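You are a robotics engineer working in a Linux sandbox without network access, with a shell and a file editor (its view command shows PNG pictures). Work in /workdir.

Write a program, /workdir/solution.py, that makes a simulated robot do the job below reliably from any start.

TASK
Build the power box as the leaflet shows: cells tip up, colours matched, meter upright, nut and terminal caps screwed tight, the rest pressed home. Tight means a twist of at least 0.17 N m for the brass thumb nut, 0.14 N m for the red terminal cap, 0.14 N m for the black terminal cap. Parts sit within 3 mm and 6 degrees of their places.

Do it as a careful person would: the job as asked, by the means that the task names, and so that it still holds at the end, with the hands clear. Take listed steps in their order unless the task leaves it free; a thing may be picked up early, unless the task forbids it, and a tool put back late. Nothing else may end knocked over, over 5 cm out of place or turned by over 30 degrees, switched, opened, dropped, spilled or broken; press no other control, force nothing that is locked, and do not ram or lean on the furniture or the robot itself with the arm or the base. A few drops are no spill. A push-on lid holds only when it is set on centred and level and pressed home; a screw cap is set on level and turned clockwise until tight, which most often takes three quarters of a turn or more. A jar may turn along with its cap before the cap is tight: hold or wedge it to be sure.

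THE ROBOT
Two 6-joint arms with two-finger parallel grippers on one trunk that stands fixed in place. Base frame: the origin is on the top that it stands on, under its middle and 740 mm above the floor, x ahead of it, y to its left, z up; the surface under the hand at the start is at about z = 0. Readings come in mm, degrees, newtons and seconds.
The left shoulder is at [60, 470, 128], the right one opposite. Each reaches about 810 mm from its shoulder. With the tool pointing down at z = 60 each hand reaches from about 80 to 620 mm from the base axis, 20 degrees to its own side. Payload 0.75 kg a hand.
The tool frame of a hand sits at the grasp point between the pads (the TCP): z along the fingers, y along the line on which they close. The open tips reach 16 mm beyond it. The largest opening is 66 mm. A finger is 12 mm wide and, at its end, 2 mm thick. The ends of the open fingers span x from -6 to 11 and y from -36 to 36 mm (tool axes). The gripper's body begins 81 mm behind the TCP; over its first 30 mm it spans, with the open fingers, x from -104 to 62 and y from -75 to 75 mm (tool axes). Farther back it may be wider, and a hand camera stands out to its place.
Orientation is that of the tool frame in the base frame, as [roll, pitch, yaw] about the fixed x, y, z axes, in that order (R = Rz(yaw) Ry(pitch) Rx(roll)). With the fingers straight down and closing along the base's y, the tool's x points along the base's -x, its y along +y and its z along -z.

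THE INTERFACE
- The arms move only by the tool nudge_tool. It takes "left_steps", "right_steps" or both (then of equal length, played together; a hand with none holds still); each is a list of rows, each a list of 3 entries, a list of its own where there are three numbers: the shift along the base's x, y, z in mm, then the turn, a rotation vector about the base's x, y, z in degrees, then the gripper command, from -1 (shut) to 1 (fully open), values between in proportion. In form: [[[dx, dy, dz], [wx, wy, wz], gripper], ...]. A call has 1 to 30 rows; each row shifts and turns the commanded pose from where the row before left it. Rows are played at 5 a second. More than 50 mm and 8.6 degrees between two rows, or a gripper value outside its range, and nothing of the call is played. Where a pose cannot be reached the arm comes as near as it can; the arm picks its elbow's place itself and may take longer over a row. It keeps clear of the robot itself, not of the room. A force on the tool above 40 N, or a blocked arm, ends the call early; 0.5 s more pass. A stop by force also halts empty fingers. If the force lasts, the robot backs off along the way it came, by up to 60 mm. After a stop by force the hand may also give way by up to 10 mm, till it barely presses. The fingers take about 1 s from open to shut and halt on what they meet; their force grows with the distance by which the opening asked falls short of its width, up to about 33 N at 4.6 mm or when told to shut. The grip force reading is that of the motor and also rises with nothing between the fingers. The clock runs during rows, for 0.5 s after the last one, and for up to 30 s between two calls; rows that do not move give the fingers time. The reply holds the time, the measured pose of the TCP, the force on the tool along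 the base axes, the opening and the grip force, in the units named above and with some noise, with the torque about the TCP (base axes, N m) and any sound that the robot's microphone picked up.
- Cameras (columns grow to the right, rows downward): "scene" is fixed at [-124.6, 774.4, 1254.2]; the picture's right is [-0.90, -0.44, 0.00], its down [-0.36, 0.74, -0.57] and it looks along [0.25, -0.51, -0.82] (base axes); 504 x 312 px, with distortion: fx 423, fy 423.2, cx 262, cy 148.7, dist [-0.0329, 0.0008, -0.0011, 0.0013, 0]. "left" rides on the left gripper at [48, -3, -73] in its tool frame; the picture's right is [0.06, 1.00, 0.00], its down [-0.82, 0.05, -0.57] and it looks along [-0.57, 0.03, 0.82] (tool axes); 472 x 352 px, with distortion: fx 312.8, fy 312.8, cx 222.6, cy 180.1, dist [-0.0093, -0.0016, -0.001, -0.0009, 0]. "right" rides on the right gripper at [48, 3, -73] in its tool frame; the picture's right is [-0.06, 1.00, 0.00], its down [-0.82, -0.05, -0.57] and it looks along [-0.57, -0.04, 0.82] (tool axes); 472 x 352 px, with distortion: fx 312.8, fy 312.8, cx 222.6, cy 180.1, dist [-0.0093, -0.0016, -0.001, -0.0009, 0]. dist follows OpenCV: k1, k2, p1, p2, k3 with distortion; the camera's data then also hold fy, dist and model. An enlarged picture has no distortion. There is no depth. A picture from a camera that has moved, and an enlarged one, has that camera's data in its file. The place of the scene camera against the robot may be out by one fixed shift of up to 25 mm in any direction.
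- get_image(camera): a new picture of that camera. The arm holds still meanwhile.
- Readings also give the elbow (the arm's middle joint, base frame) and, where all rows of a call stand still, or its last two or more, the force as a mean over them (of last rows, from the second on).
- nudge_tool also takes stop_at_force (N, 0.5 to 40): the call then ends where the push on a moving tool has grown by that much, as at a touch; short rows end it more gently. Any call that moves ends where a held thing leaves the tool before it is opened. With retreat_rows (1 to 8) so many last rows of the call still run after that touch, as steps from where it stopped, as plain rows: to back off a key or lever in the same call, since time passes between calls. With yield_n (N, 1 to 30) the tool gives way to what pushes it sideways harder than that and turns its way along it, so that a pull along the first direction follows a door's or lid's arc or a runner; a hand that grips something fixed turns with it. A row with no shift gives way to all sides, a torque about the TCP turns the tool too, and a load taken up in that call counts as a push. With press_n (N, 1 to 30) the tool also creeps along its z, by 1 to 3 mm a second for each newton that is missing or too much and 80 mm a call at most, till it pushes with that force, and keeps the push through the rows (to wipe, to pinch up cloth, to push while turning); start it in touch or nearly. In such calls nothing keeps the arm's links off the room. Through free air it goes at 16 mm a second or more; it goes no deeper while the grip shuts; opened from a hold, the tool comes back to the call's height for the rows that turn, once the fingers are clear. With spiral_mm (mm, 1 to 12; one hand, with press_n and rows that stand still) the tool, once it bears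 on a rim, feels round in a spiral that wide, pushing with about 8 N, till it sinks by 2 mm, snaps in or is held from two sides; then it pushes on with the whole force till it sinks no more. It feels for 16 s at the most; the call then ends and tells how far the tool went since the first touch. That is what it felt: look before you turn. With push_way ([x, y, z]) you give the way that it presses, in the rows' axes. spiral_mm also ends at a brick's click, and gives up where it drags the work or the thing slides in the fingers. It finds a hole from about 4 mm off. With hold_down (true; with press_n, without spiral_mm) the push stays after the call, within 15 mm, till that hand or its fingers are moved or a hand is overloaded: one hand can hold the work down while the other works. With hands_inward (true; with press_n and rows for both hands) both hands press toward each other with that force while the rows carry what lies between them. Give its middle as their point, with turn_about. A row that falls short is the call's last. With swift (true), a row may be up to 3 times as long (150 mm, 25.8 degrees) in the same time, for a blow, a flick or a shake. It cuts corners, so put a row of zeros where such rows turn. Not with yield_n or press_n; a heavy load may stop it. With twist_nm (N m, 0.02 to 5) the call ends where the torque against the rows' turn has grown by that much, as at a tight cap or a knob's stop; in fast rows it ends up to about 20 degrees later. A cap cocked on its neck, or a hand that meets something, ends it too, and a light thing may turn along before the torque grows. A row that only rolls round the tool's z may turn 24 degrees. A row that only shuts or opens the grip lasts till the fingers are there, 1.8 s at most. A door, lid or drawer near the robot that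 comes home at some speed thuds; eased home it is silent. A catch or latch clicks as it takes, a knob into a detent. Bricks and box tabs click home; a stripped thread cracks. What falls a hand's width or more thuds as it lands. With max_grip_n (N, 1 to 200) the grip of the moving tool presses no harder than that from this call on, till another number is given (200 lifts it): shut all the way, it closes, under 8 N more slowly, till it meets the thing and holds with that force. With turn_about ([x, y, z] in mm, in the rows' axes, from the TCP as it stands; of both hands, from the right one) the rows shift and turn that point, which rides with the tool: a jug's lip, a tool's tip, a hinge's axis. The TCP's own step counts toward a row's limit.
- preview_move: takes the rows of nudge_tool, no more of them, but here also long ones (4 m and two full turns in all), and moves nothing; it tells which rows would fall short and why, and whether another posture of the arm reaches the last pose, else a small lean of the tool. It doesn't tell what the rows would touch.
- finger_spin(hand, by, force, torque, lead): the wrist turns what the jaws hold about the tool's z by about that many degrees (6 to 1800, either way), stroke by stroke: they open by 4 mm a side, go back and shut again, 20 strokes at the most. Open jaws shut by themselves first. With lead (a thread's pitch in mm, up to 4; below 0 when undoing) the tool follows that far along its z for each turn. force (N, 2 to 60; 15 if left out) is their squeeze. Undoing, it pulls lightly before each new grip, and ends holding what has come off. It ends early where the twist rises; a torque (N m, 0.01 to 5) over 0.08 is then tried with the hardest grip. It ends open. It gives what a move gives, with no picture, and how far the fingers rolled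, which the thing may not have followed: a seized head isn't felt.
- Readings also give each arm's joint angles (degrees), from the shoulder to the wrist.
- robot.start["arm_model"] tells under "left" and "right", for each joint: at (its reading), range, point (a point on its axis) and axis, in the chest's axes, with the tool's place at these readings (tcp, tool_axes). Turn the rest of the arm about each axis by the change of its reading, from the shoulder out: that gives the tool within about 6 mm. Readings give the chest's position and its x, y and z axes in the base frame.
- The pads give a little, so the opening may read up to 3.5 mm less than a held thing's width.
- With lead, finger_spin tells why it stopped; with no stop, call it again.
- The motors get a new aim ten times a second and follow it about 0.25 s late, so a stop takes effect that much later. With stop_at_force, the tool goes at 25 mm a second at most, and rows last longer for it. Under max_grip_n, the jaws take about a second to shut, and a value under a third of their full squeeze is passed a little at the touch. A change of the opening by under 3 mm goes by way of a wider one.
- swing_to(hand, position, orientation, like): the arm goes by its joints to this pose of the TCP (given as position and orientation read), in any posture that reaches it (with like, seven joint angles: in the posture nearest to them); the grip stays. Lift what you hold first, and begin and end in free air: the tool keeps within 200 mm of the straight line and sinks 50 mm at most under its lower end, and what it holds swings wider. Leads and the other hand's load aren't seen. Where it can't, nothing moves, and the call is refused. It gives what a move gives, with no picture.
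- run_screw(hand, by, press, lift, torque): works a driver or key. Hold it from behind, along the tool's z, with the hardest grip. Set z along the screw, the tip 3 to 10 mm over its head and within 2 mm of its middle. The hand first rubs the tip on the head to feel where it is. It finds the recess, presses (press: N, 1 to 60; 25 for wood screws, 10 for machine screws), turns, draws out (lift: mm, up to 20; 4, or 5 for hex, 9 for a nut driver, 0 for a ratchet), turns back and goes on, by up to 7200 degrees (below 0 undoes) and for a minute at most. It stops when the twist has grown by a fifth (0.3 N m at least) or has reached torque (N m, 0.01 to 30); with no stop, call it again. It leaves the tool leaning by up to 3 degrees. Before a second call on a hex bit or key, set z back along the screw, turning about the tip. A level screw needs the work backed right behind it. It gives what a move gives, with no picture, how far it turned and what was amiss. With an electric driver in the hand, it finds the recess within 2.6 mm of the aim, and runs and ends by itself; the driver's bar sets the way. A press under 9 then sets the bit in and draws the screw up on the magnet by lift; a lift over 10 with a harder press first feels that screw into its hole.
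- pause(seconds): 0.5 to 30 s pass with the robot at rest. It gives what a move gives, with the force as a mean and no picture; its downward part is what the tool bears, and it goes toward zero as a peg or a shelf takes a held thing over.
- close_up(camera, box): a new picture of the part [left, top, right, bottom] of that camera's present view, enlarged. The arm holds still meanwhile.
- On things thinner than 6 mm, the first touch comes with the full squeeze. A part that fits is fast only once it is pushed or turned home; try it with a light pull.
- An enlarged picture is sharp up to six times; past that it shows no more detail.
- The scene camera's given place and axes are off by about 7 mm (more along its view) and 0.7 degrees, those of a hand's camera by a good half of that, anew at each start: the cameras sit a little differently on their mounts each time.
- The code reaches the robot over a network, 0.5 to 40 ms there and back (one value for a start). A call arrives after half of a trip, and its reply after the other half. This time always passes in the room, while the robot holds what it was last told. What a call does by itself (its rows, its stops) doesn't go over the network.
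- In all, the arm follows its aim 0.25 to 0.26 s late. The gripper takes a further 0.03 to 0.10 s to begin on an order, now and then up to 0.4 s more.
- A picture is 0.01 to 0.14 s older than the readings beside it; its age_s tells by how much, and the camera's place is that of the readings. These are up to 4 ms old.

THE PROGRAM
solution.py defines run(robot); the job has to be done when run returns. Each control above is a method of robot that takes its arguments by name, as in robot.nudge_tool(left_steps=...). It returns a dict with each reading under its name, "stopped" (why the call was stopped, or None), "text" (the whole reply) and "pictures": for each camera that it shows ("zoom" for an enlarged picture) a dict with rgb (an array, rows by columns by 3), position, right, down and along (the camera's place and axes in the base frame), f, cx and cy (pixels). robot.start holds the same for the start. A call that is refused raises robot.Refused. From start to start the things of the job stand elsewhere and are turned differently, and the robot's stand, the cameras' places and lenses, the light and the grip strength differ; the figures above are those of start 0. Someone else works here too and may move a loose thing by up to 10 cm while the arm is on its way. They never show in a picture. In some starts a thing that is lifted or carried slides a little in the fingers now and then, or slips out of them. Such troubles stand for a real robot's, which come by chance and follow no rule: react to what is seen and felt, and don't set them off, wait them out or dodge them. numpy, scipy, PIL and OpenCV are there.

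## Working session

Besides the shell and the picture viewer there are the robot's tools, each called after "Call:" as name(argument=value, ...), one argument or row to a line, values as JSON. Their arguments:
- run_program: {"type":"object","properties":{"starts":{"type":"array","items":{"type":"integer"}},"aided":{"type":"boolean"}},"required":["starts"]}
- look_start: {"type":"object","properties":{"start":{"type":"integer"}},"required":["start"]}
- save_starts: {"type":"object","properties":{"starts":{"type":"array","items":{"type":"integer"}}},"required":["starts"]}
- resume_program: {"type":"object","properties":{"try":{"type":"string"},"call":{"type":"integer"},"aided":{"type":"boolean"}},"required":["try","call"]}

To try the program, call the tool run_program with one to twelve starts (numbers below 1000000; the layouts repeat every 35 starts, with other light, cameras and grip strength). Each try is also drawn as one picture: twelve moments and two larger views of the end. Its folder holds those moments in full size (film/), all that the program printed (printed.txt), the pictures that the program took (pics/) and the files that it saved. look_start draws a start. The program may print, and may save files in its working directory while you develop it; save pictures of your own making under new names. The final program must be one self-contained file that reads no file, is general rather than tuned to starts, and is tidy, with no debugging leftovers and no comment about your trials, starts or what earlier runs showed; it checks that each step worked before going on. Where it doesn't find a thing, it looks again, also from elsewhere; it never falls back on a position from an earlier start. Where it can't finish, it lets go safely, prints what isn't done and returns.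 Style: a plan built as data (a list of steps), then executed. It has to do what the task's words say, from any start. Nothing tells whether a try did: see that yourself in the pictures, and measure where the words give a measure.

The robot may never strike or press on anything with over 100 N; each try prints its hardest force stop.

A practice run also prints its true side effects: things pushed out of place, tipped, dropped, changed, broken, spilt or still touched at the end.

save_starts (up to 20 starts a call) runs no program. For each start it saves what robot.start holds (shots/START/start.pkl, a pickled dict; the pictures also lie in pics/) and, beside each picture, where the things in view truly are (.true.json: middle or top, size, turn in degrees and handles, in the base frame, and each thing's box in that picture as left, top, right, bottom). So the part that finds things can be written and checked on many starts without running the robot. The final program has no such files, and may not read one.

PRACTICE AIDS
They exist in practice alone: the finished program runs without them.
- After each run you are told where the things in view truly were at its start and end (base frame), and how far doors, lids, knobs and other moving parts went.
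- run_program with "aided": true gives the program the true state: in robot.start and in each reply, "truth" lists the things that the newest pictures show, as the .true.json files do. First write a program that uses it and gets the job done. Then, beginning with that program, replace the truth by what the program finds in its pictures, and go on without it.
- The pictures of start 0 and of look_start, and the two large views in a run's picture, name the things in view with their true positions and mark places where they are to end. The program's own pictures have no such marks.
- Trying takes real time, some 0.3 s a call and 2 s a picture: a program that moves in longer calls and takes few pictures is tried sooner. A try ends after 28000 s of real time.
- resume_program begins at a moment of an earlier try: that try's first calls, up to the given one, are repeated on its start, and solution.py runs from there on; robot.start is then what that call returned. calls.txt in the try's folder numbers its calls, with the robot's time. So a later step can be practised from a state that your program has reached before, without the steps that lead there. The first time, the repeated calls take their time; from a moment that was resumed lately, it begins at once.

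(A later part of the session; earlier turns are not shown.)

```bash
cd /workdir && cat src/head.py src/b_shape.py src/c_parts.py src/c_jaws.py src/g_kinds.py src/m_plan.py
```

```text
import copy
import functools
import itertools
import math
from collections import Counter, namedtuple

import cv2
import numpy as np
from scipy import ndimage
from scipy.optimize import least_squares
from scipy.spatial import cKDTree
from scipy.spatial.transform import Rotation

# ---------------------------------------------------------------- shapes made of upright prisms

Prism = namedtuple("Prism", "round x y a b z0 z1 colour bevel holes")


def box(x, y, length, width, z0=0, z1=0, colour=None, bevel=0.0, holes=()):
    return Prism(False, x, y, length / 2, width / 2, z0, z1, colour, bevel, holes)


def disc(x, y, diameter, z0=0, z1=0, colour=None, bevel=0.0, holes=()):
    return Prism(True, x, y, diameter / 2, diameter / 2, z0, z1, colour, bevel, holes)


class Shape:
    """A solid that can be hit by rays, measured against points and asked for its edges."""

    def __init__(self, *prisms):
        self.prisms = prisms
        self.owners = [i for i, p in enumerate(prisms) for _ in p.holes]
        outlines = list(prisms) + [h for p in prisms for h in p.holes]
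        self.round = np.array([p.round for p in outlines])
        self.plan = np.array([(p.x, p.y, p.a, p.b) for p in outlines], float)
        self.heights = np.array([(p.z0, p.z1) for p in prisms], float)
        self.colours = np.array([p.colour or (np.nan,) * 3 for p in prisms], float)
        self.low = np.min([(p.x - p.a, p.y - p.b, p.z0) for p in prisms], axis=0)
        self.high = np.max([(p.x + p.a, p.y + p.b, p.z1) for p in prisms], axis=0)
        self.middle, self.radius = (self.low + self.high) / 2, norm(self.high - self.low) / 2
        self.corners = np.array(list(itertools.product(*zip(self.low, self.high))))
        self.samples = {}

    def cast(self, eye, rays):
        """For each ray the depth of its first hit, the prism hit, and whether on a flat end."""
        rays = np.where(np.abs(rays) < 1e-9, 1e-9, rays).T
        enter = np.empty((len(self.plan), rays.shape[1]))
        leave = np.empty_like(enter)
        x, y, a, b = (self.plan[~self.round] - [eye[0], eye[1], 0, 0]).T[:, :, None]
        tx, ty, wx, wy = x / rays[0], y / rays[1], a / np.abs(rays[0]), b / np.abs(rays[1])
        enter[~self.round], leave[~self.round] = np.maximum(tx - wx, ty - wy), np.minimum(tx + wx, ty + wy)
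        x, y, a, b = (self.plan[self.round] - [eye[0], eye[1], 0, 0]).T[:, :, None]
        flat = rays[0] ** 2 + rays[1] ** 2
        t = (x * rays[0] + y * rays[1]) / flat
        w = t * t - (x * x + y * y - a * a) / flat
        w = np.where(w > 0, np.sqrt(np.abs(w)), -1.0)
        enter[self.round], leave[self.round] = t - w, t + w
        n = len(self.prisms)
        tz = (self.heights.mean(1) - eye[2])[:, None] / rays[2]
        wz = np.diff(self.heights) / 2 / np.abs(rays[2])
        near, far = np.maximum(enter[:n], tz - wz), np.minimum(leave[:n], tz + wz)
        for hole, i in enumerate(self.owners, n):
            near[i] = np.where((enter[hole] <= near[i]) & (near[i] < leave[hole]), leave[hole], near[i])
        near[(near > far) | (near < 0)] = np.inf
        hit, each = near.argmin(0), np.arange(rays.shape[1])
        return near[hit, each], hit, near[hit, each] == (tz - wz)[hit, each]

    def distance(self, points):
        """Distance of each point from the solid, holes ignored; below 0 inside."""
        n = len(self.prisms)
        x, y, a, b = self.plan[:n].T[:, :, None]
        dx, dy = np.abs(points[:, 0] - x), np.abs(points[:, 1] - y)
        square = np.hypot(np.maximum(dx - a, 0), np.maximum(dy - b, 0)) + np.minimum(np.maximum(dx - a, dy - b), 0)
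        side = np.where(self.round[:n, None], np.hypot(dx, dy) - a, square)
        up = np.abs(points[:, 2] - self.heights.mean(1)[:, None]) - np.diff(self.heights) / 2
        return (np.hypot(np.maximum(side, 0), np.maximum(up, 0)) + np.minimum(np.maximum(side, up), 0)).min(0)

    def cloud(self):
        """Points on the tops and walls, close enough together to keep a finger out."""
        points = []
        for p in (p for p in self.prisms if p.z1 - p.z0 > 0.5):
            step = 5.0 if max(p.a, p.b) < 45 else 9.0
            xs, ys = (np.linspace(-half, half, int(2 * half / step) + 2) for half in (p.a, p.b))
            top = np.array(list(itertools.product(xs, ys)))
            rim = top[(np.abs(top) > [p.a - 0.01, p.b - 0.01]).any(1)]
            if p.round:
                rim = np.array([rz(a)[:2, 0] for a in np.linspace(0, 360, int(p.a) + 5, endpoint=False)]) * p.a
                top = np.vstack([rim, top[norm(top) < p.a - 2]])
            layers = [(top, p.z1)] + [(rim, z) for z in np.arange(p.z1 - 2 * step, p.z0 - 0.1, -2 * step)]
            points += [np.column_stack([flat + [p.x, p.y], np.full(len(flat), z)]) for flat, z in layers]
        return np.concatenate(points)

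    def creases(self, spacing):
        """Points on all rims and corners: place, direction, the two face normals and the bevel."""
        if spacing not in self.samples:
            rows = []

            def line(start, way, length, n1, n2, bevel):
                count = max(2, int(length / spacing + 0.37))
                rows.extend([*(start + way * length * (i + 1) / (count + 1)), *way, *n1, *n2, bevel]
                            for i in range(count))

            for p in self.prisms:
                ends = [(p.z1, EZ)] + ([(p.z0, -EZ)] if p.z1 - p.z0 > 1.5 else [])
                for o, out in [(p, 1)] + [(h, -1) for h in p.holes]:
                    c = np.array([o.x, o.y, 0.0])
                    if o.round:
                        count = max(10, int(2 * math.pi * o.a / spacing + 0.37))
                        for (z, up), i in itertools.product(ends, range(count)):
                            n, t, _ = rz(360 * i / count).T
                            rows.append([*(c + n * o.a + EZ * z), *t, *(n * out), *up, o.bevel])
                        continue
                    for n, t, a, b in ((EX, EY, o.a, o.b), (EY, -EX, o.b, o.a), (-EX, -EY, o.a, o.b), (-EY, EX, o.b, o.a)):
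                        for z, up in ends:
                            line(c + n * a - t * b + EZ * z, t, 2 * b, n * out, up, o.bevel)
                        if p.z1 - p.z0 > 4:
                            line(c + n * a + t * b + EZ * p.z0, EZ, p.z1 - p.z0, n * out, t * out, o.bevel)
            self.samples[spacing] = np.array(rows)
        return self.samples[spacing]

    def edges(self, eye, spacing):
        """Edge points as seen from the eye: place just outside, place on the bevel, direction."""
        rows = self.creases(spacing)
        sharp, way, n1, n2, bevel = rows[:, :3], rows[:, 3:6], rows[:, 6:9], rows[:, 9:12], rows[:, 12:]
        front1, front2 = np.sum((eye - sharp) * n1, 1) > 0, np.sum((eye - sharp) * n2, 1) > 0
        out = unit(np.cross(way, eye - sharp))
        out *= np.sign(np.sum(out * (n1 + n2), 1))[:, None]
        out = np.where((front1 & front2)[:, None], unit(n1 + n2), out)
        seen = front1 | front2
        found = [((sharp + 0.02 * (n1 + n2))[seen], (sharp + bevel * (out - n1 - n2))[seen], way[seen])]
        for p in self.prisms:
            away = math.hypot(eye[0] - p.x, eye[1] - p.y)
            if p.round and p.z1 - p.z0 > 3 and away > p.a * 1.05:
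                count = max(2, int((p.z1 - p.z0) / spacing + 0.37))
                axis = np.array([p.x, p.y, 0]) + np.linspace(p.z0, p.z1, count + 2)[1:-1, None] * EZ
                for side in (1, -1):
                    turn = heading(eye - axis[0]) + side * math.degrees(math.acos(p.a / away))
                    out = rz(turn)[:, 0]
                    found.append((axis + out * (p.a + 0.02), axis + out * p.a, np.tile(EZ, (count, 1))))
        return [np.concatenate(column) for column in zip(*found)]


# ---------------------------------------------------------------- the kit (origin of each part: middle of its underside)

WOOD, CARD, WHITE, GREY, BLACK = (165, 132, 92), (175, 165, 130), (220, 215, 200), (150, 147, 140), (38, 37, 35)
RED, BLUE, YELLOW, GREEN, OLIVE = (175, 42, 36), (45, 88, 175), (200, 165, 32), (40, 130, 75), (74, 85, 50)
ORANGE, COPPER, BRASS, SMOKE = (210, 108, 42), (130, 68, 32), (130, 98, 20), (105, 98, 78)

CELL_PLACES = [(x, y) for x in (-51, -77, -25) for y in (27, -27)]
FUSE_PLACES = {"red": (6, RED), "blue": (27, BLUE), "yellow": (48, YELLOW)}

BASE = Shape(
    box(0, 0, 210, 122, 0, 12, BLACK, 1.5), box(0, 0, 192, 102, 12, 20, GREY, 1.5),
    *[disc(x, y, 25.3, 20, 37.5, BLACK, 0, [disc(x, y, 19.2)]) for x, y in CELL_PLACES],
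    *[disc(x, 0, 6, 20, top, None, 1) for x, top in ((-81, 97), (-51, 106), (-21, 97))],
    *[box(x, -27, 12, 33, 20, 32, colour, 0, [box(x, -27, 4, 25)]) for x, colour in FUSE_PLACES.values()],
    *[box(x, 26, 25, 25, 20, 32, BLACK, 0, [box(x, 26, 17, 17)]) for x in (11, 44)],
    box(80, 0, 13, 59, 20, 32, BLACK, 0, [box(80, 0, 5, 51)]))
HOOD = Shape(
    box(0, 0, 200, 110, 0, 100, SMOKE, 0, [box(0, 0, 194, 104)]),
    box(0, 0, 200, 110, 100, 104, OLIVE, 0, [disc(74, y, 29.3) for y in (-28, 28)]),
    disc(36, 0, 6, 104, 116, None, 0.8), disc(-70, -30, 22, 104, 107, RED, 0.3), disc(-70, 30, 22, 104, 107, BLACK, 0.3),
    *[disc(-70, y, 6, 107, 119, BRASS, 1) for y in (-30, 30)],
    box(0, 0, 12, 80, 123, 136, BLACK, 2), *[box(0, y, 10, 10, 104, 123, BLACK, 1) for y in (-35, 35)])
TRAY = Shape(
    box(0, 0, 194, 184, 0, 5, CARD),
    *[disc(x, y, 25.3, 5, 22.5, GREY, 0, [disc(x, y, 20)]) for x in (-23, -73) for y in (-20, 25, 70)],
    *[box(56, y, 33, 12.5, 5, 17, GREY, 0, [box(56, y, 25, 4)]) for y in (-4.5, 32.5, 69.5)],
    box(48.5, -64, 59, 13.5, 5, 17, GREY, 0, [box(48.5, -64, 51, 5)]))
CELL = Shape(disc(0, 0, 18, 0, 54, GREEN), disc(0, 0, 18, 54, 63, WHITE), disc(0, 0, 18, 63, 64, GREEN, 0.8),
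             disc(0, 0, 8.6, 64, 65, None))
PLATE = Shape(box(0, 0, 80, 60, 0, 8, ORANGE, 0.3, [disc(x, 0, 7.4) for x in (-30, 0, 30)]),
              *[box(0, y, 68.5, 8.2, 8, 8.1, COPPER) for y in (-22, 22)])
NUT = Shape(disc(0, 0, 25, 5, 15, BRASS, 0.5, [disc(0, 0, 7)]), disc(0, 0, 14, 0, 5, BRASS, 0, [disc(0, 0, 7)]))
WIDER_NUT = Shape(disc(0, 0, 29.6, 5, 16, BRASS, 0, [disc(0, 0, 8.8)]), disc(0, 0, 16, 0, 5, BRASS))
RELAY = Shape(box(0, 0, 25, 25, 10, 36, BLACK, 1.6), box(0, 0, 16, 16, 0, 10, None, 0.5),
              box(0, 0, 16.8, 16.8, 36, 36.1, WHITE, 0, [box(0, 0, 14.2, 14.2)]))
CHARGER = Shape(box(0, 0, 16, 66, 12, 13.5, GREY), box(0, 0, 10, 64, 13.5, 55, GREY), box(0, 0, 4, 50, 0, 12, GREEN, 0.3),
                *[box(0, 6.27 * i, 16, 1.9, 13.5, 55, GREY) for i in range(-5, 6)])
KNOB = Shape(disc(0, 0, 22, 0, 18, ORANGE, 1.3))
METER = Shape(disc(0, 0, 36, 13.5, 26, WHITE, 1.2), disc(0, 0, 28, 0, 13.5, None, 0.5),
              disc(0, 0, 31.8, 26, 26.1, BLACK, 0, [box(0, 8.5, 40, 30)]))
OUTLET = Shape(disc(0, 0, 36, 13.5, 26, BLUE, 1.2), disc(0, 0, 28, 0, 13.5, None, 0.5),
               *[box(0, y, 14.6, 5.9, 26, 26.1, WHITE) for y in (-4.7, 4.7)],
               *[box(0, y, 12.6, 3.8, 26.1, 26.2, BLACK) for y in (-4.7, 4.7)])


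def fuse_shape(colour):
    return Shape(box(0, 0, 9, 29, 12, 33, colour, 1), box(0, 0, 3, 24, 0, 12, None))


def cap_shape(colour):
    return Shape(disc(0, 0, 24.5, 0, 20, colour, 2.5))


# ---------------------------------------------------------------- the gripper, in its tool frame

WIDEST, TIP = 66.0, 16.0


class Jaws:
    """The two fingers at some opening, as their own camera sees them."""

    middle, radius = np.zeros(3), 50.0

    def __init__(self, opening):
        pad = opening / 2 - 0.1
        self.front, self.back, self.outer = np.array([[8.5, pad, TIP], [-1.5, pad, TIP], [8.5, pad + 1.6, TIP]])
        self.outer_way, self.back_way = np.array([0.189, 0.472, -1]), np.array([-0.363, 0.101, -1])

    def rims(self):
        """Points on the fingers' outline, its direction there and the step of tone across it."""
        points, ways = [], []
        for a, b, count in ((self.outer + 30 * self.outer_way, self.outer, 30), (self.outer, self.front, 2),
                            (self.front, self.back, 14), (self.back, self.back + 45 * self.back_way, 30)):
            line, way = np.linspace(a, b, count + 2)[1:-1], np.tile(unit(b - a), (count, 1))
            points += [line, line * [1, -1, 1]]
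            ways += [way, way * [-1, 1, -1]]
        points = np.concatenate(points)
        return points, np.concatenate(ways), np.tile([1.0, 0.2, 0.3], (len(points), 1))

    def hulls(self):
        """The corners of each finger."""
        corners = np.array([(x, y, TIP - depth) for depth in (0, 62)
                            for x, y in itertools.product(*zip((self.outer + depth * self.outer_way)[:2],
                                                               (self.back + depth * self.back_way)[:2]))])
        return corners, corners * [1, -1, 1]


def gripper_distance(points, opening):
    """Roughly how far points of the tool frame are from the gripper; below 0 inside."""
    def most(*values):
        return functools.reduce(np.maximum, values)

    x, y, back = points[..., 0], np.abs(points[..., 1]), TIP - points[..., 2]
    out = y - opening / 2
    finger = most(-back, back - 90, x - 9 - 0.19 * back, np.minimum(-6 - x, -2 - 0.37 * back - x) * 0.95,
                  np.abs(x) - 25, -out, (out - 2.2 - 0.48 * back) * 0.9, out - 29)
    rail = most(84 - back, back - 130, np.abs(x) - 22, y - 78)
    bracket = most(95 - back, back - 165, -106 - x, x, y - 30)
    camera = most(86 - back, back - 125, -x, x - 64, y - 25)
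    wrist = most(97 - back, back - 255, np.abs(x) - 42, y - 48)
    return -most(-finger, -rail, -bracket, -camera, -wrist)


BODY_CORNERS = np.array([(x, y * side, z) for side in (-1, 1) for x, y, z in (
    (-106, 30, -79), (-106, 30, -149), (64, 25, -70), (64, 25, -109), (22, 78, -68), (-22, 78, -68),
    (42, 48, -239), (-42, 48, -239))], float)
TIP_CORNERS = np.array([(-6, 0, TIP), (8.5, 0, TIP)])


# ---------------------------------------------------------------- how the parts can be held and laid down

Grip = namedtuple("Grip", "axis width point cost")
Grasps = namedtuple("Grasps", "poses widths costs")

ROUND = 15
UPRIGHT, OVERTURNED, ON_FACE, ON_BACK, ON_LEFT, ON_RIGHT = np.eye(3), ry(180), ry(90), ry(-90), rx(90), rx(-90)


class Kind:
    """A sort of part. Patches of the colours in marks give it away, and it looks the same after a turn by period.
    It may be laid down as in stands, and be found upright or as in falls, also raised to its perches."""

    def __init__(self, name, shape, marks, period=360, grips=(), stands=(UPRIGHT,), falls=(), perches=()):
        self.name, self.shape, self.marks, self.period, self.grips = name, shape, marks, period, grips
        self.stands, self.rests, self.perches = stands, [UPRIGHT, *falls], perches
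        self.round = shape.prisms[0].round
        self.dial = self.round and period > ROUND

    def resting(self, R, x, y, floor=0.0):
        """The pose with the part's middle over a place and its lowest point on the floor."""
        middle = R @ self.shape.middle
        return pose(R, (x - middle[0], y - middle[1], floor - (self.shape.corners @ R[2]).min()))

    def grasps(self):
        """Tool poses in the part's frame, in families whose members differ by the part's symmetry."""
        poses, widths, costs = [], [], []
        for grip in self.grips:
            first = -EZ if abs(grip.axis[2]) < 0.5 else EX
            turns = range(0, self.period, 15) if self.round else (0,)
            sides = (1,) if self.round or (self.period < 360 and abs(grip.axis[2]) < 0.5) else (1, -1)
            for turn, side, lean, (bite, extra) in itertools.product(turns, sides, (-4, 4, *range(0, 360, 9)),
                                                                     ((5, 0), (2, 3), (-0.5, 7))):
                y, z = grip.axis * side, rot(grip.axis * lean) @ first
                poses.append(pose(rz(turn)) @ pose(np.column_stack([np.cross(y, z), y, z]), grip.point - z * (TIP - bite)))
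                widths.append(grip.width)
                costs.append(grip.cost + extra)
        spins = np.array([pose(rz(a)) for a in range(0, 360, self.period)])
        return Grasps(spins @ np.array(poses)[:, None], np.array(widths), np.array(costs))


def across(axis, width, *heights, cost=0.0):
    """Grips on the part's axis at some heights, the best first."""
    return [Grip(axis, width, EZ * z, cost + rank) for rank, z in enumerate(heights)]


NEUTRAL = (BLACK, WHITE)
KINDS = {kind.name: kind for kind in (
    Kind("base", BASE, []),
    Kind("tray", TRAY, [(CARD,)]),
    Kind("hood", HOOD, [(OLIVE,)], 360, across(EX, 12, 127)),
    Kind("cell", CELL, [(GREEN, OLIVE)], ROUND, across(EY, 18, 51, 56, 60), falls=[ON_FACE]),
    Kind("plate", PLATE, [(ORANGE,)], 180, across(EY, 60, 6.5), perches=[10]),
    Kind("nut", NUT, [(YELLOW,)], ROUND, across(EY, 25, 10.5), falls=[ON_FACE, OVERTURNED]),
    Kind("wider nut", WIDER_NUT, [(YELLOW,)], ROUND),
    *[Kind(f"{name} fuse", fuse_shape(colour), [(colour,)], 180, across(EX, 9, 23, 27) + across(EY, 29, 23, 27, cost=1),
           falls=[ON_FACE, ON_LEFT, OVERTURNED]) for name, (_, colour) in FUSE_PLACES.items()],
    Kind("relay", RELAY, [NEUTRAL], 90, across(EY, 25, 24, 29), falls=[ON_FACE, OVERTURNED]),
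    Kind("charger", CHARGER, [(GREEN, OLIVE), NEUTRAL], 180,
         [Grip(EX, 16, np.array([0, y, 42]), abs(y) / 10) for y in (0, -14, 14)]
         + [Grip(EZ, 55, np.array([0, y, 27.5]), abs(y) / 10) for y in (0, -14, 14)],
         stands=(ON_FACE, ON_LEFT), falls=[ON_FACE, ON_LEFT, OVERTURNED]),
    Kind("knob", KNOB, [(ORANGE,)], ROUND, across(EY, 22, 10.5), falls=[ON_FACE]),
    Kind("outlet", OUTLET, [(BLUE,)], 180, across(EY, 36, 21), falls=[ON_FACE, OVERTURNED]),
    Kind("meter", METER, [NEUTRAL], 360, across(EY, 36, 21), falls=[ON_FACE, OVERTURNED]),
    Kind("red cap", cap_shape(RED), [(RED,)], ROUND, across(EY, 24, 10), falls=[ON_FACE]),
    Kind("black cap", cap_shape(BLACK), [NEUTRAL], ROUND, across(EY, 24, 10), falls=[ON_FACE]))}


class Thing:
    """One part. Once it is built in, its pose is relative to what carries it."""

    def __init__(self, kind, T, score=1.0):
        self.kind, self.shape, self.own, self.carrier, self.score = kind, kind.shape, T, None, score

    @property
    def T(self):
        return self.own if self.carrier is None else self.carrier.T @ self.own

    @T.setter
    def T(self, T):
        if self.carrier is None:
            self.own = T
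        else:
            self.carrier.T = T @ inv(self.own)

    @property
    def middle(self):
        return apply(self.T, self.shape.middle)


# ---------------------------------------------------------------- the plan

Step = namedtuple("Step", "part onto place depth snaps twist", defaults=(False, None))

PLAN = [
    *[Step("cell", "base", (x, y, 20), 17.5) for x, y in CELL_PLACES],
    Step("plate", "base", (-51, 0, 85), 21),
    Step("nut", "base", (-51, 0, 93), 13, twist=0.17),
    *[Step(f"{name} fuse", "base", (x, -27, 21), 11, snaps=True) for name, (x, _) in FUSE_PLACES.items()],
    *[Step("relay", "base", (x, 26, 22), 10, snaps=True) for x in (11, 44)],
    Step("charger", "base", (80, 0, 20), 12, snaps=True),
    Step("hood", "base", (0, 0, 12), 8, snaps=True),
    Step("knob", "hood", (36, 0, 104), 12, snaps=True),
    Step("outlet", "hood", (74, -28, 90), 14, snaps=True),
    Step("meter", "hood", (74, 28, 90), 14, snaps=True),
    Step("red cap", "hood", (-70, -30, 107), 12, twist=0.14),
    Step("black cap", "hood", (-70, 30, 107), 12, twist=0.14),
]
```

```bash
cd /workdir && cat src/h_bench.py src/i_route.py
```

```text
# ---------------------------------------------------------------- what stands on the table, and moving among it

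ROBOT_BODY = np.concatenate([
    Shape(disc(0, 0, 104, 0, 30), disc(0, 0, 80, 30, 70), disc(-10, 0, 60, 70, 250), disc(-40, 0, 70, 250, 500)).cloud[::3],
    *[Shape(disc(x, y, 200, 0, 20), disc(x, y, 130, 20, 150)).cloud[::2] for x, y, _ in SHOULDER.values()]])


class Bench:
    def __init__(self, arms):
        self.arms, self.things = arms, []
        self.clutter, self.doubtful = np.zeros((0, 3)), np.zeros((0, 3))
        self.low, self.high = np.array([-120.0, -570.0]), np.array([700.0, 700.0])

    def named(self, name):
        return [thing for thing in self.things if thing.kind.name == name]

    def standing(self, *without):
        return [t for t in self.things if t not in without and all(t is not arm.held for arm in self.arms)]

    def bodies(self, *without):
        return [(thing.shape, thing.T) for thing in self.standing(*without)]

    def cloud(self, *without):
        clouds = [apply(T, shape.cloud) for shape, T in self.bodies(*without)]
        return np.concatenate([ROBOT_BODY, self.clutter, *clouds]).astype(np.float32)

    def elbow_room(self, thing):
        return norm(self.cloud(thing) - thing.middle - 15 * EZ).min()

    def floors(self, place):
        """The heights at which a part may rest at a place, the likeliest first: the table, the tray, its holders."""
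        for tray in self.named("tray"):
            edge, holder = TRAY.distance(apply(inv(tray.T), [[*place[:2], tray.T[2, 3] + z] for z in (2.5, 16)]))
            if edge < 0:
                return [5] if holder > 4 else [5, 20]
        return [0]

    def uneven(self, place):
        return any(TRAY.distance(apply(inv(tray.T), [[*place[:2], 2.5]]))[0] < 40 for tray in self.named("tray"))

    def indoors(self, points):
        """How far points keep from the walls."""
        return np.minimum(points[..., :2] - self.low, self.high - points[..., :2]).min(-1)

    def room(self, cloud, tool, opening, load=None):
        """The least distance, up to 30 mm, between the gripper with its load (shape, hold) and the cloud."""
        lowest = lowest_point(tool, load)
        near = cloud[(cloud[:, 2] > lowest - 30) & (np.abs(cloud[:, 0] - tool[0, 3]) < 240)
                     & (np.abs(cloud[:, 1] - tool[1, 3]) < 240)]
        local = apply(inv(tool), near)
        room = gripper_distance(local, opening).min(initial=30.0)
        if load:
            local = apply(inv(load[1]), local)
            room = load[0].distance(local[norm(local - load[0].middle) < load[0].radius + 30]).min(initial=room)
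        return room

    def arm_room(self, cloud, arm, q):
        elbow, wrist, _ = links(arm.hand, q)
        tool, high = arm.tool_at(q), cloud[cloud[:, 2] > wrist[2] - 75]
        along = np.clip((high - wrist) @ unit(elbow - wrist), 0, FOREARM)
        forearm = norm(high - wrist - np.outer(along, unit(elbow - wrist))).min(initial=99.0) - 45
        walls = min(self.indoors(apply(tool, BODY_CORNERS)).min(), self.indoors(elbow) - 25)
        floor = lowest_point(tool, arm.load) + 5
        return min(self.room(cloud, tool, max(arm.opening, arm.grip), arm.load), forearm, walls, floor)

    def travel(self, arm, goal, rest=0, first=()):
        """Takes the arm to a joint position, over whatever stands in the way."""
        for other in self.arms:
            if other is not arm and not other.parked and goal is not arm.home:
                self.travel(other, other.home)
        cloud, start = self.cloud(), first[-1] if len(first) else arm.q
        ends = [(arm.tool_at(q), self.arm_room(cloud, arm, q)) for q in (arm.q, goal)]
        choices = []
        for level in (0, 70, 100, 130, 160, 190, 230, 290):
            stations = [*first, *raised(arm, start, level), *raised(arm, goal, level)[::-1], goal]
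            aims = np.vstack([arm.q, arm.timetable(stations), goal])
            slack = np.inf
            for q in np.vstack([(aims[:-2] + aims[1:-1] + aims[2:]) / 3, (aims[:-2] + aims[1:-1]) / 2]):
                tool = arm.tool_at(q)
                need = min(18, *(room - 4 + 0.3 * norm(tool[:2, 3] - T[:2, 3]) for T, room in ends))
                slack = min(slack, self.arm_room(cloud, arm, q) - need)
                if slack < -14:
                    break
            choices.append((slack, stations))
            if slack >= 0:
                break
        slack, stations = max(choices, key=lambda choice: choice[0])
        LOG("  travel", arm.hand, goal, "level", level, "slack", slack)  #DBG
        if slack < -14:
            raise Failed(f"no free way for the {arm.hand} arm")
        arm.parked = False
        arm.follow(stations, rest=rest)
        arm.parked = goal is arm.home

    def hover(self, arm, tool, least, *without):
        """The lowest pose, at least so far over a tool pose, that is well clear of everything."""
        cloud, way = self.cloud(*without), unit(EZ - tool[2, 1] * tool[:3, 1])
        poses = [shift(*(way * height)) @ tool for height in np.arange(least, least + 130, 10)]
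        poses = poses[:1] + [T for T in poses[1:] if leeway(arm.joints_for(T)) > -4]
        return max(poses, key=lambda T: min(self.room(cloud, T, max(arm.opening * bool(arm.held), arm.grip), arm.load), 10))


def lowest_point(tool, load=None):
    points = [TIP_CORNERS, BODY_CORNERS] + ([apply(load[1], load[0].corners)] if load else [])
    return (np.concatenate(points) @ tool[2, :3]).min() + tool[2, 3]


def raised(arm, q, level):
    """Joint positions that lift the tool from q till its lowest point is at a level, leaning it if need be."""
    tool, stations = arm.tool_at(q), []
    height = level - lowest_point(tool, arm.load)
    outward = np.cross(unit((tool[:3, 3] - SHOULDER[arm.hand]) * [1, 1, 0]), EZ)
    leans = np.array([about(rot(outward * lean), tool[:3, 3]) @ tool for lean in range(0, 60, 3)])
    for up in np.linspace(0, height, int(height / 45) + 2)[1:] if height > 3 else ():
        options = arm.joints_for(shift(z=up) @ leans)
        stations += list(options[(leeway(options) > -4) & (np.abs(options - q).max(1) < 90)][:1])
    return stations


# ---------------------------------------------------------------- choosing hands, grasps and places to change grip

Leg = namedtuple("Leg", "arm pick width target release last")

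LEG_COST = 25.0


class Stop:
    """A pose of a part, with the cost of each grasp of it for each arm."""

    def __init__(self, bench, thing, T, lean_cost, opening):
        self.bench, self.thing, self.T, self.opening = bench, thing, T, opening
        self.grasps, self.checked = thing.kind.grasps, set()
        up = self.grasps.poses[..., :3, :].swapaxes(-1, -2) @ T[2, :3]
        height = up[..., 3] + T[2, 3]
        tips, body = (height + (up[..., :3] @ corners.T).min(-1) for corners in (TIP_CORNERS, BODY_CORNERS))
        tips -= np.abs(up[..., 1]) * (self.grasps.widths[:, None] + opening) / 2
        some = (np.abs(up[..., 1]) < 0.55) & (up[..., 2] < -0.42) & (tips > 0.3) & (body > 8)
        tools = T @ self.grasps.poses[some]
        lean = np.degrees(np.arccos(np.clip(-tools[:, 2, 2], -1, 1)))
        walls = bench.indoors(tools[:, None, :3, 3] + BODY_CORNERS @ tools[:, :3, :3].swapaxes(1, 2)).min(1)
        self.costs = np.full((2, *some.shape), np.inf, np.float32)
        for costs, arm in zip(self.costs, bench.arms):
            q = arm.joints_for(tools)
            left = np.minimum(leeway(q), leeway(arm.joints_for(shift(z=45) @ tools)) + 2)
            cost = (lean_cost(lean) + 30 * tools[:, 2, 1] ** 2 + np.maximum(10 - left, 0) ** 2 / 25
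                    + np.maximum(35 - q[:, 4], 0) / 5 + np.abs(q[:, 5]) / 60)
            costs[some] = np.where((left > 0) & (walls > 10), cost, np.inf)
        self.best = self.costs.min(-1)

    def check(self, family, cloud):
        """Adds the cost of tight room to a family of grasps; tells whether that was still to do."""
        if family in self.checked:
            return False
        self.checked.add(family)
        opening = min(self.grasps.widths[family] + self.opening, WIDEST)
        for spin in np.flatnonzero(np.isfinite(self.costs[:, family]).any(0)):
            room = self.bench.room(cloud, self.T @ self.grasps.poses[family, spin], opening)
            self.costs[:, family, spin] += 30 / (1 + room) if room > 0 else 30 - 25 * room if room > -3 else np.inf
        self.best[:, family] = self.costs[:, family].min(-1)
        return True

    def grasp(self, hand, family):
        return self.grasps.poses[family, self.costs[hand, family].argmin()]


def free_places(bench, thing):
    """Some well spread places on the table with room around them."""
    grid = np.stack(np.meshgrid(np.arange(100, 480, 15.0), np.arange(-400, 401, 15.0)), -1).reshape(-1, 2)
    room = cKDTree(np.vstack([bench.cloud(thing), bench.doubtful])[:, :2]).query(grid)[0] - norm(thing.shape.high[:2])
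    wishes = [thing.middle[:2], (190, 0), *[(x, y * side) for side in (1, -1)
                                            for x, y in ((150, 90), (300, 130), (170, 220), (360, 330))]]
    best = {np.argmax(np.minimum(room, 65) - norm(grid - wish) / 4 - 1000 * (room < 15)) for wish in wishes}
    return [(grid[i], room[i]) for i in best if room[i] >= 15]


def next_leg(bench, thing, goal, shunned=()):
    """The first carry of the cheapest way to a goal pose. Shunned are the arms and tool poses of picks that failed."""
    kind, cloud = thing.kind, bench.cloud(thing)

    def plain(lean):
        return lean ** 2 / 300

    def fine(lean):
        return lean ** 2 / 100

    def search(stops, most):
        stops = [start, end, *stops]
        while True:
            table = np.array([stop.best for stop in stops]).reshape(len(stops), -1)
            carry = LEG_COST + np.tile(kind.grasps.costs, 2) + np.repeat([3.0 * arm.parked for arm in bench.arms],
                                                                        len(kind.grasps.costs))
            cost, routes = np.where(np.arange(len(stops)) == 0, 0.0, np.inf), [[] for _ in stops]
            for _ in range(most):
                lifted = cost[:, None] + table
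                laid = lifted.min(0) + carry + table
                sources, ways = lifted.argmin(0), laid.argmin(1)
                routes = [routes[sources[way]] + [(sources[way], way, to)] if laid[to, way] < cost[to] else routes[to]
                          for to, way in enumerate(ways)]
                cost = np.minimum(cost, laid.min(1))
            route = [(stops[a], *divmod(way, len(kind.grasps.costs)), stops[b]) for a, way, b in routes[1]]
            if not any([stop.check(family, cloud) for a, _, family, b in route for stop in (a, b)]):
                return cost[1], route

    start, end = Stop(bench, thing, thing.T, plain, 10), Stop(bench, thing, goal, fine, 3)
    for arm, tool in shunned:
        alike = np.einsum("...ij,ij", (thing.T @ kind.grasps.poses)[..., :3, :3], tool[:3, :3]) > 2.8
        start.costs[bench.arms.index(arm)] += 12 * alike
        start.best = start.costs.min(-1)
    cost, route = search([], 1)
    if cost > 2 * LEG_COST + 25:
        stops = []
        for (place, room), R in itertools.product(free_places(bench, thing), kind.stands):
            for yaw in range(0, kind.period if R is UPRIGHT else 360, 30):
                stops.append(Stop(bench, thing, kind.resting(rz(yaw) @ R, *place), lambda lean: plain(lean) + 60 / room, 12))
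        cost, route = search(stops, 4)
    LOG("route", kind.name, "%.0f" % cost, [(HANDS[h], PS(a.T @ a.grasp(h, f)), PS(b.T @ b.grasp(h, f))) for a, h, f, b in route])  #DBG
    DBG["route"] = cost, route  #DBG
    if not route:
        raise Failed(f"no hand can take the {kind.name} to its place")
    _, hand, family, target = route[0]
    return Leg(bench.arms[hand], start.grasp(hand, family), kind.grasps.widths[family], target.T,
               target.grasp(hand, family), target is end)
```

```bash
cd /workdir && cat src/l_skills.py
```

```text
# ---------------------------------------------------------------- taking, carrying and laying down

class Handler:
    def __init__(self, bench, scout):
        self.bench, self.scout, self.shunned = bench, scout, []

    def locate(self, arm, thing):
        """Checks a loose part from close by; tells whether it lies about as was thought."""
        bench, others, before = self.bench, self.bench.bodies(thing), thing.T
        chart = Chart(arm.look(thing.middle, 2 * thing.shape.radius + 40), others)
        found = examine(bench, chart, thing.kind, thing.T, others, 12)
        sightings = [Thing(thing.kind, found.T, found.score + 0.06)]
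        if min(found.score, thing.score) < SURE and thing.kind in SMALL:
            sightings += [identify(bench, chart, kinds, patch, others) for patch, kinds in leads(chart, SMALL)]
        best = max((other for other in sightings if other and norm(other.middle - thing.middle) < 35),
                   key=lambda other: other.score, default=Thing(thing.kind, before, 0.0))
        LOG("  locate", thing.kind.name, "view", chart.view.number, found.score, found.share, "known", thing.score, "best", best.kind.name, best.score, change_between(before, best.T, thing.shape.middle))  #DBG
        FIT(chart.view, best.kind, best.T)  #DBG
        if best.kind is not thing.kind or best.score < max(0.38, 1 - thing.score):
            self.scout.refuted.append(thing)
            raise Lost(thing, "is not where it was seen")
        thing.T, thing.score = best.T, max(thing.score, best.score)
        change = change_between(before, thing.T, thing.shape.middle)
        return norm(change[:3]) < 12 and norm(change[3:]) < 12

    def pick(self, thing, leg):
        arm, bench = leg.arm, self.bench
        arm.grip = min(leg.width + 12, WIDEST)
        bench.travel(arm, arm.joints_for(bench.hover(arm, thing.T @ leg.pick, 40)), rest=1)
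        if not self.locate(arm, thing):
            raise Failed(f"the {thing.kind.name} lies otherwise than it was seen")
        goal = thing.T @ leg.pick
        self.shunned.append((arm, goal))
        arm.follow(arm.line(bench.hover(arm, goal, 30)))
        arm.follow(arm.line(shift(z=1) @ goal), pace=0.3)
        arm.settle(goal, 0.9, 1.5, 1.2, (0, 0, 10))
        others = bench.bodies(thing)
        chart = Chart(arm.look(thing.middle, 2 * thing.shape.radius + 6), others)
        found = examine(bench, chart, thing.kind, thing.T, others, 2)
        LOG("  between view", chart.view.number, found.score, found.share, change_between(thing.T, found.T, thing.shape.middle))  #DBG
        FIT(chart.view, thing.kind, found.T)  #DBG
        if found.score < 0.25:
            raise Failed(f"the {thing.kind.name} is not between the fingers")
        thing.T = found.T @ leg.pick @ inv(leg.release)
        arm.open(0)
        LOG("  gripped", arm.opening, "of", leg.width)  #DBG
        if not -4.5 < arm.opening - leg.width < 2:
            arm.open(min(leg.width + 12, WIDEST))
            raise Failed(f"the fingers missed the {thing.kind.name}")
        self.shunned.pop()
        arm.held, arm.hold, arm.bite = thing, inv(arm.tool) @ thing.T, arm.opening

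    def gauge(self, arm):
        """Measures how the part sits in the fingers, in which it may have slid or swivelled."""
        thing, tool, others = arm.held, arm.tool, self.bench.bodies()
        shape, guess = thing.shape, tool @ arm.hold
        view = arm.look(apply(guess, shape.middle), 2 * shape.radius + 14)
        found = fit([view], shape, guess, spread((1, 1, 0.5), (0.5, 0.7, 2), tool), others, reaches=(14, 8, 4))
        starts = sorted((slid(view, shape, about(rot(tool[:3, 1] * turn), apply(tool, 11 * EZ)) @ guess, 10, others)
                         for turn in range(-30, 31, 6)), key=lambda start: -start[1])
        loose = max((fit([view], shape, guess, spread((5, 1, 5), (1.5, 15, 2), tool), others, reaches=(14, 8, 4, 3), start=T)
                     for T, _ in starts[:3]), key=lambda other: other.score)
        LOG("  gauge view", view.number, found.score, found.count, change_between(arm.hold, inv(tool) @ found.T, np.zeros(3)), "loose", loose.score, change_between(arm.hold, inv(tool) @ loose.T, np.zeros(3)))  #DBG
        T = loose.T if loose.score > 1.15 * found.score + 0.02 else found.T
        if thing.kind.dial:
            T = fit([view], shape, dialled(view, thing.kind, T), spread(0.3, (0.3, 0.3, 3), T), others, reaches=(6, 3)).T
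        FIT(view, thing.kind, T)  #DBG
        arm.hold = inv(tool) @ T

    def lift(self, arm, height, pace=0.3):
        arm.follow(arm.line(shift(z=height) @ arm.tool), pace)

    def put(self, arm, target):
        """Lays the held part down on the table."""
        thing, bench = arm.held, self.bench
        bench.travel(arm, arm.joints_for(bench.hover(arm, target @ inv(arm.hold), 25)), 1, arm.line(shift(z=25) @ arm.tool))
        self.gauge(arm)
        goal, point = target @ inv(arm.hold), apply(arm.hold, thing.shape.middle)
        arm.follow(arm.line(shift(z=5) @ goal), pace=0.3)
        arm.settle(goal, 5, 2, 0.6, point, sinking=True)
        arm.sink(arm.tool[2, 3] - goal[2, 3] + 2)
        thing.T = pose(target[:3, :3], [*(arm.tool @ arm.hold)[:2, 3], target[2, 3]])
        LOG("  put", PS(arm.tool @ arm.hold), PS(target))  #DBG
        arm.release(12)
        self.lift(arm, 40, 0.4)

    def lay_aside(self, arm):
        """Lays the held part down where its present hold allows it."""
        thing, choices, cloud = arm.held, [], self.bench.cloud()
        rests = {R.tobytes(): R for R in thing.kind.rests if R is not OVERTURNED}.values()
        for (place, room), R, yaw, spin in itertools.product(free_places(self.bench, thing), rests, range(0, 360, 30),
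                                                             range(0, 360, 30 if thing.kind.round else thing.kind.period)):
            target = thing.kind.resting(rz(yaw) @ R, *place) @ pose(rz(spin))
            tool = target @ inv(arm.hold)
            q = arm.joints_for(tool)
            if leeway(q) > 5 and lowest_point(tool) > 0 and abs(tool[2, 1]) < 0.3 and tool[2, 2] < -0.4:
                fallen = not any(R is stand for stand in thing.kind.stands)
                choices.append((angle(tool[:3, 2], -EZ) + 40 * fallen + 900 / room + np.abs(q - arm.q).max() / 10, target))
        for _, target in sorted(choices, key=lambda choice: choice[0]):
            if self.bench.room(cloud, target @ inv(arm.hold), arm.opening + 12) > 5:
                return self.put(arm, target)
        raise Failed(f"there is no place to lay the {thing.kind.name} down")

    def fetch(self, step, site):
        """Gets a part into a hand that can bring it to its place, changing the grip on the table if need be."""
        for _ in range(6):
            loose = [thing for thing in self.scout.ranked(step.part) if thing.carrier is None]
            if not loose:
                self.bench.things = [thing for thing in self.bench.things if thing.carrier or thing.kind not in SMALL]
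                self.scout.survey(self.scout.stock)
                raise Failed(f"no {step.part} was found")
            thing = min(loose, key=lambda thing: (thing is not self.latest, thing.T[2, 2] < 0.9, -self.bench.elbow_room(thing)))
            leg = next_leg(self.bench, thing, site.frame, self.shunned)
            if thing.shape is HOOD and leg.last:
                site.preview(leg.arm, site.frame @ leg.release)
            self.latest = thing
            self.pick(thing, leg)
            if leg.last:
                return leg.arm
            self.put(leg.arm, leg.target)
        raise Failed(f"no good hold of the {step.part} was got")


# ---------------------------------------------------------------- fitting a part into its place

class Site:
    """The place of one part in the box. Heights count from where the part is home."""

    def __init__(self, handler, step):
        self.handler, self.bench, self.step = handler, handler.bench, step
        self.carrier, self.kind, self.thing = self.bench.named(step.onto)[0], KINDS[step.part], None

    @property
    def frame(self):
        return self.carrier.T @ shift(*self.step.place)

    def offset(self, arm):
        return inv(self.frame) @ arm.tool @ arm.hold

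    def tool(self, arm, height):
        return self.frame @ shift(z=height) @ inv(arm.hold)

    def sight(self, arm):
        """Measures where the base or the hood is, as this hand's camera has it."""
        view, carrier = arm.look(), self.carrier
        others = self.bench.bodies(carrier) + ([(arm.held.shape, arm.tool @ arm.hold)] if arm.held else [])
        found = fit([view], carrier.shape, carrier.T, spread((3, 3, 1), (0.3, 0.3, 1.5)), others)
        if found.score < 0.45:
            start = max((slid(view, carrier.shape, carrier.T @ pose(rz(turn)), 12, others) for turn in (-4, -2, 0, 2, 4)),
                        key=lambda start: start[1])[0]
            again = fit([view], carrier.shape, carrier.T, spread((10, 10, 1), (0.3, 0.3, 4)), others, start=start)
            found = max(found, again, key=lambda found: found.score)
        LOG("  sight view", view.number, found.score, found.count, change_between(carrier.T, found.T, self.step.place), PS(found.T))  #DBG
        FIT(view, carrier.kind, found.T)  #DBG
        if found.count > 40:
            if found.score < 0.3:
                raise Lost(carrier, "has been moved")
            carrier.T = found.T

    def come_over(self, arm, tool, first=()):
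        """Goes to a tool pose over the box, making sure from a safe height that the box is still there."""
        q = arm.joints_for(tool)
        for high in raised(arm, q, apply(self.carrier.T, self.carrier.shape.high)[2] + 12)[-1:]:
            self.bench.travel(arm, high, 1, first)
            before, first = self.carrier.T, ()
            self.sight(arm)
            q = arm.joints_for(self.carrier.T @ inv(before) @ tool)
        self.bench.travel(arm, q, 1, first)
        self.sight(arm)

    def preview(self, arm, tool):
        """Measures the base with the empty hand from where the hand will be when its load hides the base."""
        self.come_over(arm, shift(z=25) @ tool)

    def insert(self, arm):
        step, bench = self.step, self.bench
        if leeway(arm.joints_for(self.tool(arm, 0))) < -6:
            raise Failed(f"the {step.part} cannot be brought to its place as it is held")
        self.come_over(arm, bench.hover(arm, self.tool(arm, step.depth), 25), arm.line(shift(z=25) @ arm.tool))
        self.handler.gauge(arm)
        if bench.room(bench.cloud(), self.tool(arm, max(0, step.depth - 6)), arm.opening) < -3:
            raise Failed(f"the fingers have no room as the {step.part} is held")
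        arm.follow(arm.line(self.tool(arm, self.offset(arm)[2, 3] - 4)))
        arm.heard.clear()
        for _ in range(4):
            arm.follow(arm.line(self.tool(arm, step.depth + 5)), pace=0.3)
            self.handler.gauge(arm)
            self.sight(arm)
            if self.enter(arm):
                break
        else:
            raise Failed(f"the {step.part} did not go in")
        self.thing = arm.held
        self.thing.own, self.thing.carrier, self.thing.score = shift(*step.place), self.carrier, 1.0
        arm.release(4)

    def enter(self, arm):
        """Feels the held part into its place and presses it home; tells whether it went in."""
        step, point = self.step, arm.hold[:3, 3]

        def height():
            return self.offset(arm)[2, 3]

        arm.settle(self.tool(arm, step.depth), 0.6, 1, 1.2, point, sinking=True, tries=5)
        LOG("  over", PS(self.offset(arm)))  #DBG
        WITNESS(self, arm, "over")  #DBG
        arm.sink(height() - step.depth + 3)
        arm.push(5, point)
        LOG("  SUNK", step.part, step.depth - height(), PS(self.offset(arm)))  #DBG
        spirals = 0
        for force in (3, 3, 3, 6, 6, 10, 14):
            before = height()
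            if "snap" in " ".join(arm.heard) or (step.twist and before < step.depth - 3) or (not step.snaps and before < 2.5 and force > 3):
                break
            arm.push(force, point, self.tool(arm, max(0, before - 6)) if 3 < before < step.depth - 2.5 else None)
            LOG("  pushed", force, PS(self.offset(arm)))  #DBG
            if height() > max(before - 1, 5) and not (step.twist and height() < step.depth - 3):
                if spirals == 1 + (height() < step.depth - 2.5):
                    break
                spirals += 1
                arm.send([arm.q])
                arm.send(rest=10, press_n=8, spiral_mm=4, push_way=[0, 0, -1])
                LOG("  spiralled", PS(self.offset(arm)))  #DBG
                arm.aim = arm.q + arm.sag(arm.q)
        arm.send([arm.q])
        self.handler.gauge(arm)
        self.sight(arm)
        LOG("  entered", PS(self.offset(arm)), arm.heard)  #DBG
        WITNESS(self, arm, "in")  #DBG
        return "snap" in " ".join(arm.heard) or (height() < step.depth - 3 and norm(self.offset(arm)[:2, 3]) < 5)

    def inspect(self, arm):
        """The pose of the fitted part, counted from home."""
        self.sight(arm)
        shape, others = self.kind.shape, self.bench.bodies(self.thing)
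        view = arm.look(self.thing.middle, 2 * shape.radius + 25)
        found = max((fit([view], shape, self.frame @ shift(z=height), spread((0.7, 0.7, 3), 4), others, reaches=(12, 7, 4), ground=None)
                     for height in np.arange(0, self.step.depth + 1, 3)), key=lambda found: found.score)
        T = found.T
        if self.kind.dial:
            T = fit([view], shape, dialled(view, self.kind, T), spread(0.3, (0.3, 0.3, 3), T), others, reaches=(6, 3)).T
        LOG("  INSPECT", self.step.part, "view", view.number, found.score, found.count, PS(inv(self.frame) @ T), arm.heard)  #DBG
        FIT(view, self.kind, T)  #DBG
        WITNESS(self, arm, "after")  #DBG
        return inv(self.frame) @ T

    def press(self, arm, force=10):
        """Presses on the part's top with the shut fingers."""
        top = apply(self.frame, self.kind.shape.high[2] * EZ)
        tip = TIP_CORNERS[np.argmin(TIP_CORNERS @ arm.tool[2, :3])] * [0.6, 1, 1]
        tool = pose(arm.tool[:3, :3], top - arm.tool[:3, :3] @ tip)
        arm.open(0)
        arm.follow(arm.line(shift(z=8) @ tool), pace=0.4)
        arm.settle(tool, 1.5, 2, 3, tip, sinking=True)
        arm.sink(arm.tool[2, 3] - tool[2, 3] + 1)
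        arm.push(force / 2, tip)
        arm.push(force, tip)
        LOG("  pressed", apply(arm.tool, tip) - top, arm.heard)  #DBG
        arm.send([arm.q])
        self.handler.lift(arm, 35)

    def screw(self, arm, height):
        """Turns a nut or cap down its thread, stroke by stroke, till it is tight."""
        grip = self.kind.grips[0]

        def square(arm, above, roll):
            q = arm.joints_for(pose(DOWN, apply(self.frame, grip.point + EZ * (height + above + TIP - 5.5))))
            return np.append(q[:5], roll)

        arm = max(self.bench.arms, key=lambda other: leeway(square(other, 0, 0)) + 8 * (other is arm))
        arm.grip = grip.width + 9
        self.come_over(arm, arm.tool_at(square(arm, 25, -160)))
        arm.follow([square(arm, 1, -160)], pace=0.3)
        for stroke in range(10):
            arm.settle(arm.tool_at(square(arm, 0, arm.q[5])), 0.9, 1.2, 0.9, (0, 0, 10), tries=4)
            arm.open(0)
            arm.push(1.5, 10 * EZ, rows=1)
            start = arm.q[5]
            free = arm.roll(163 - start, twist_nm=0.06)
            height = max(0.0, height - (arm.q[5] - start) / 360)
            LOG("  stroke", stroke, arm.q[5] - start, "lag", arm.aim - arm.q, "Mz", arm.twist, "h", height, apply(inv(self.frame), arm.tool[:3, 3]))  #DBG
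            if not free or arm.twist > 0.13:
                TRUTH(arm, self.thing, self.carrier, self.step.place)  #DBG
                break
            arm.open(grip.width + 7)
            arm.roll(-163 - arm.q[5])
            self.sight(arm)
        arm.open(grip.width + 7)
        arm.roll(-100 - arm.q[5])
        self.sight(arm)
        arm.settle(arm.tool_at(square(arm, 0, arm.q[5])), 0.9, 1.2, 0.9, (0, 0, 10), tries=4)
        arm.open(0)
        arm.push(3, 10 * EZ, rows=1)
        twists = []
        for _ in range(16):
            arm.roll(8)
            twists.append((arm.twist, np.radians(arm.aim[5] - arm.q[5]) * STIFFNESS[5]))
            if np.mean(twists[-2:]) > 0.36:
                break
        LOG("  TWISTS", np.array(twists).T, arm.heard)  #DBG
        arm.send([arm.q])
        arm.open(grip.width + 7)
        self.handler.lift(arm, 40)
        return arm

    def complete(self, arm):
        self.handler.lift(arm, 45)
        if self.kind.shape is HOOD:
            self.press(arm)
            WITNESS(self, arm, "after")  #DBG
            return
        offset = self.inspect(arm)
        if self.step.twist:
            self.inspect(self.screw(arm, offset[2, 3]))
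        elif offset[2, 3] > 2 or (self.step.snaps and "snap" not in " ".join(arm.heard)):
            self.press(arm)
            self.inspect(arm)


class Builder:
    def __init__(self, robot):
        self.arms = [Arm(robot, hand) for hand in HANDS]
        self.bench = Bench(self.arms)
        self.scout = Scout(self.bench, Counter([step.part for step in PLAN] + ["base", "tray"]))
        self.handler = Handler(self.bench, self.scout)
        self.handler.latest = None

    def prepare(self):
        for arm in self.arms:
            arm.follow([arm.home])
            arm.parked = True
        self.scout.calibrate()
        self.scout.survey(self.scout.stock)

    def recover(self, trouble):
        for arm in self.arms:
            if not arm.parked and lowest_point(arm.tool, arm.load) < 150:
                self.handler.lift(arm, 35)
        if isinstance(trouble, Lost):
            self.scout.recover(trouble.thing)
        else:
            for arm in self.arms:
                if arm.held:
                    self.handler.lay_aside(arm)

    def carry_out(self, step):
        site, trouble = Site(self.handler, step), None
        self.handler.shunned.clear()
        for _ in range(6):
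            try:
                if trouble:
                    self.recover(trouble)
                if site.thing is None:
                    arm = next((arm for arm in self.arms if arm.held), None) or self.handler.fetch(step, site)
                    site.insert(arm)
                return site.complete(arm)
            except Failed as error:
                trouble = error
                LOG("TROUBLE", error)  #DBG
        raise trouble
```

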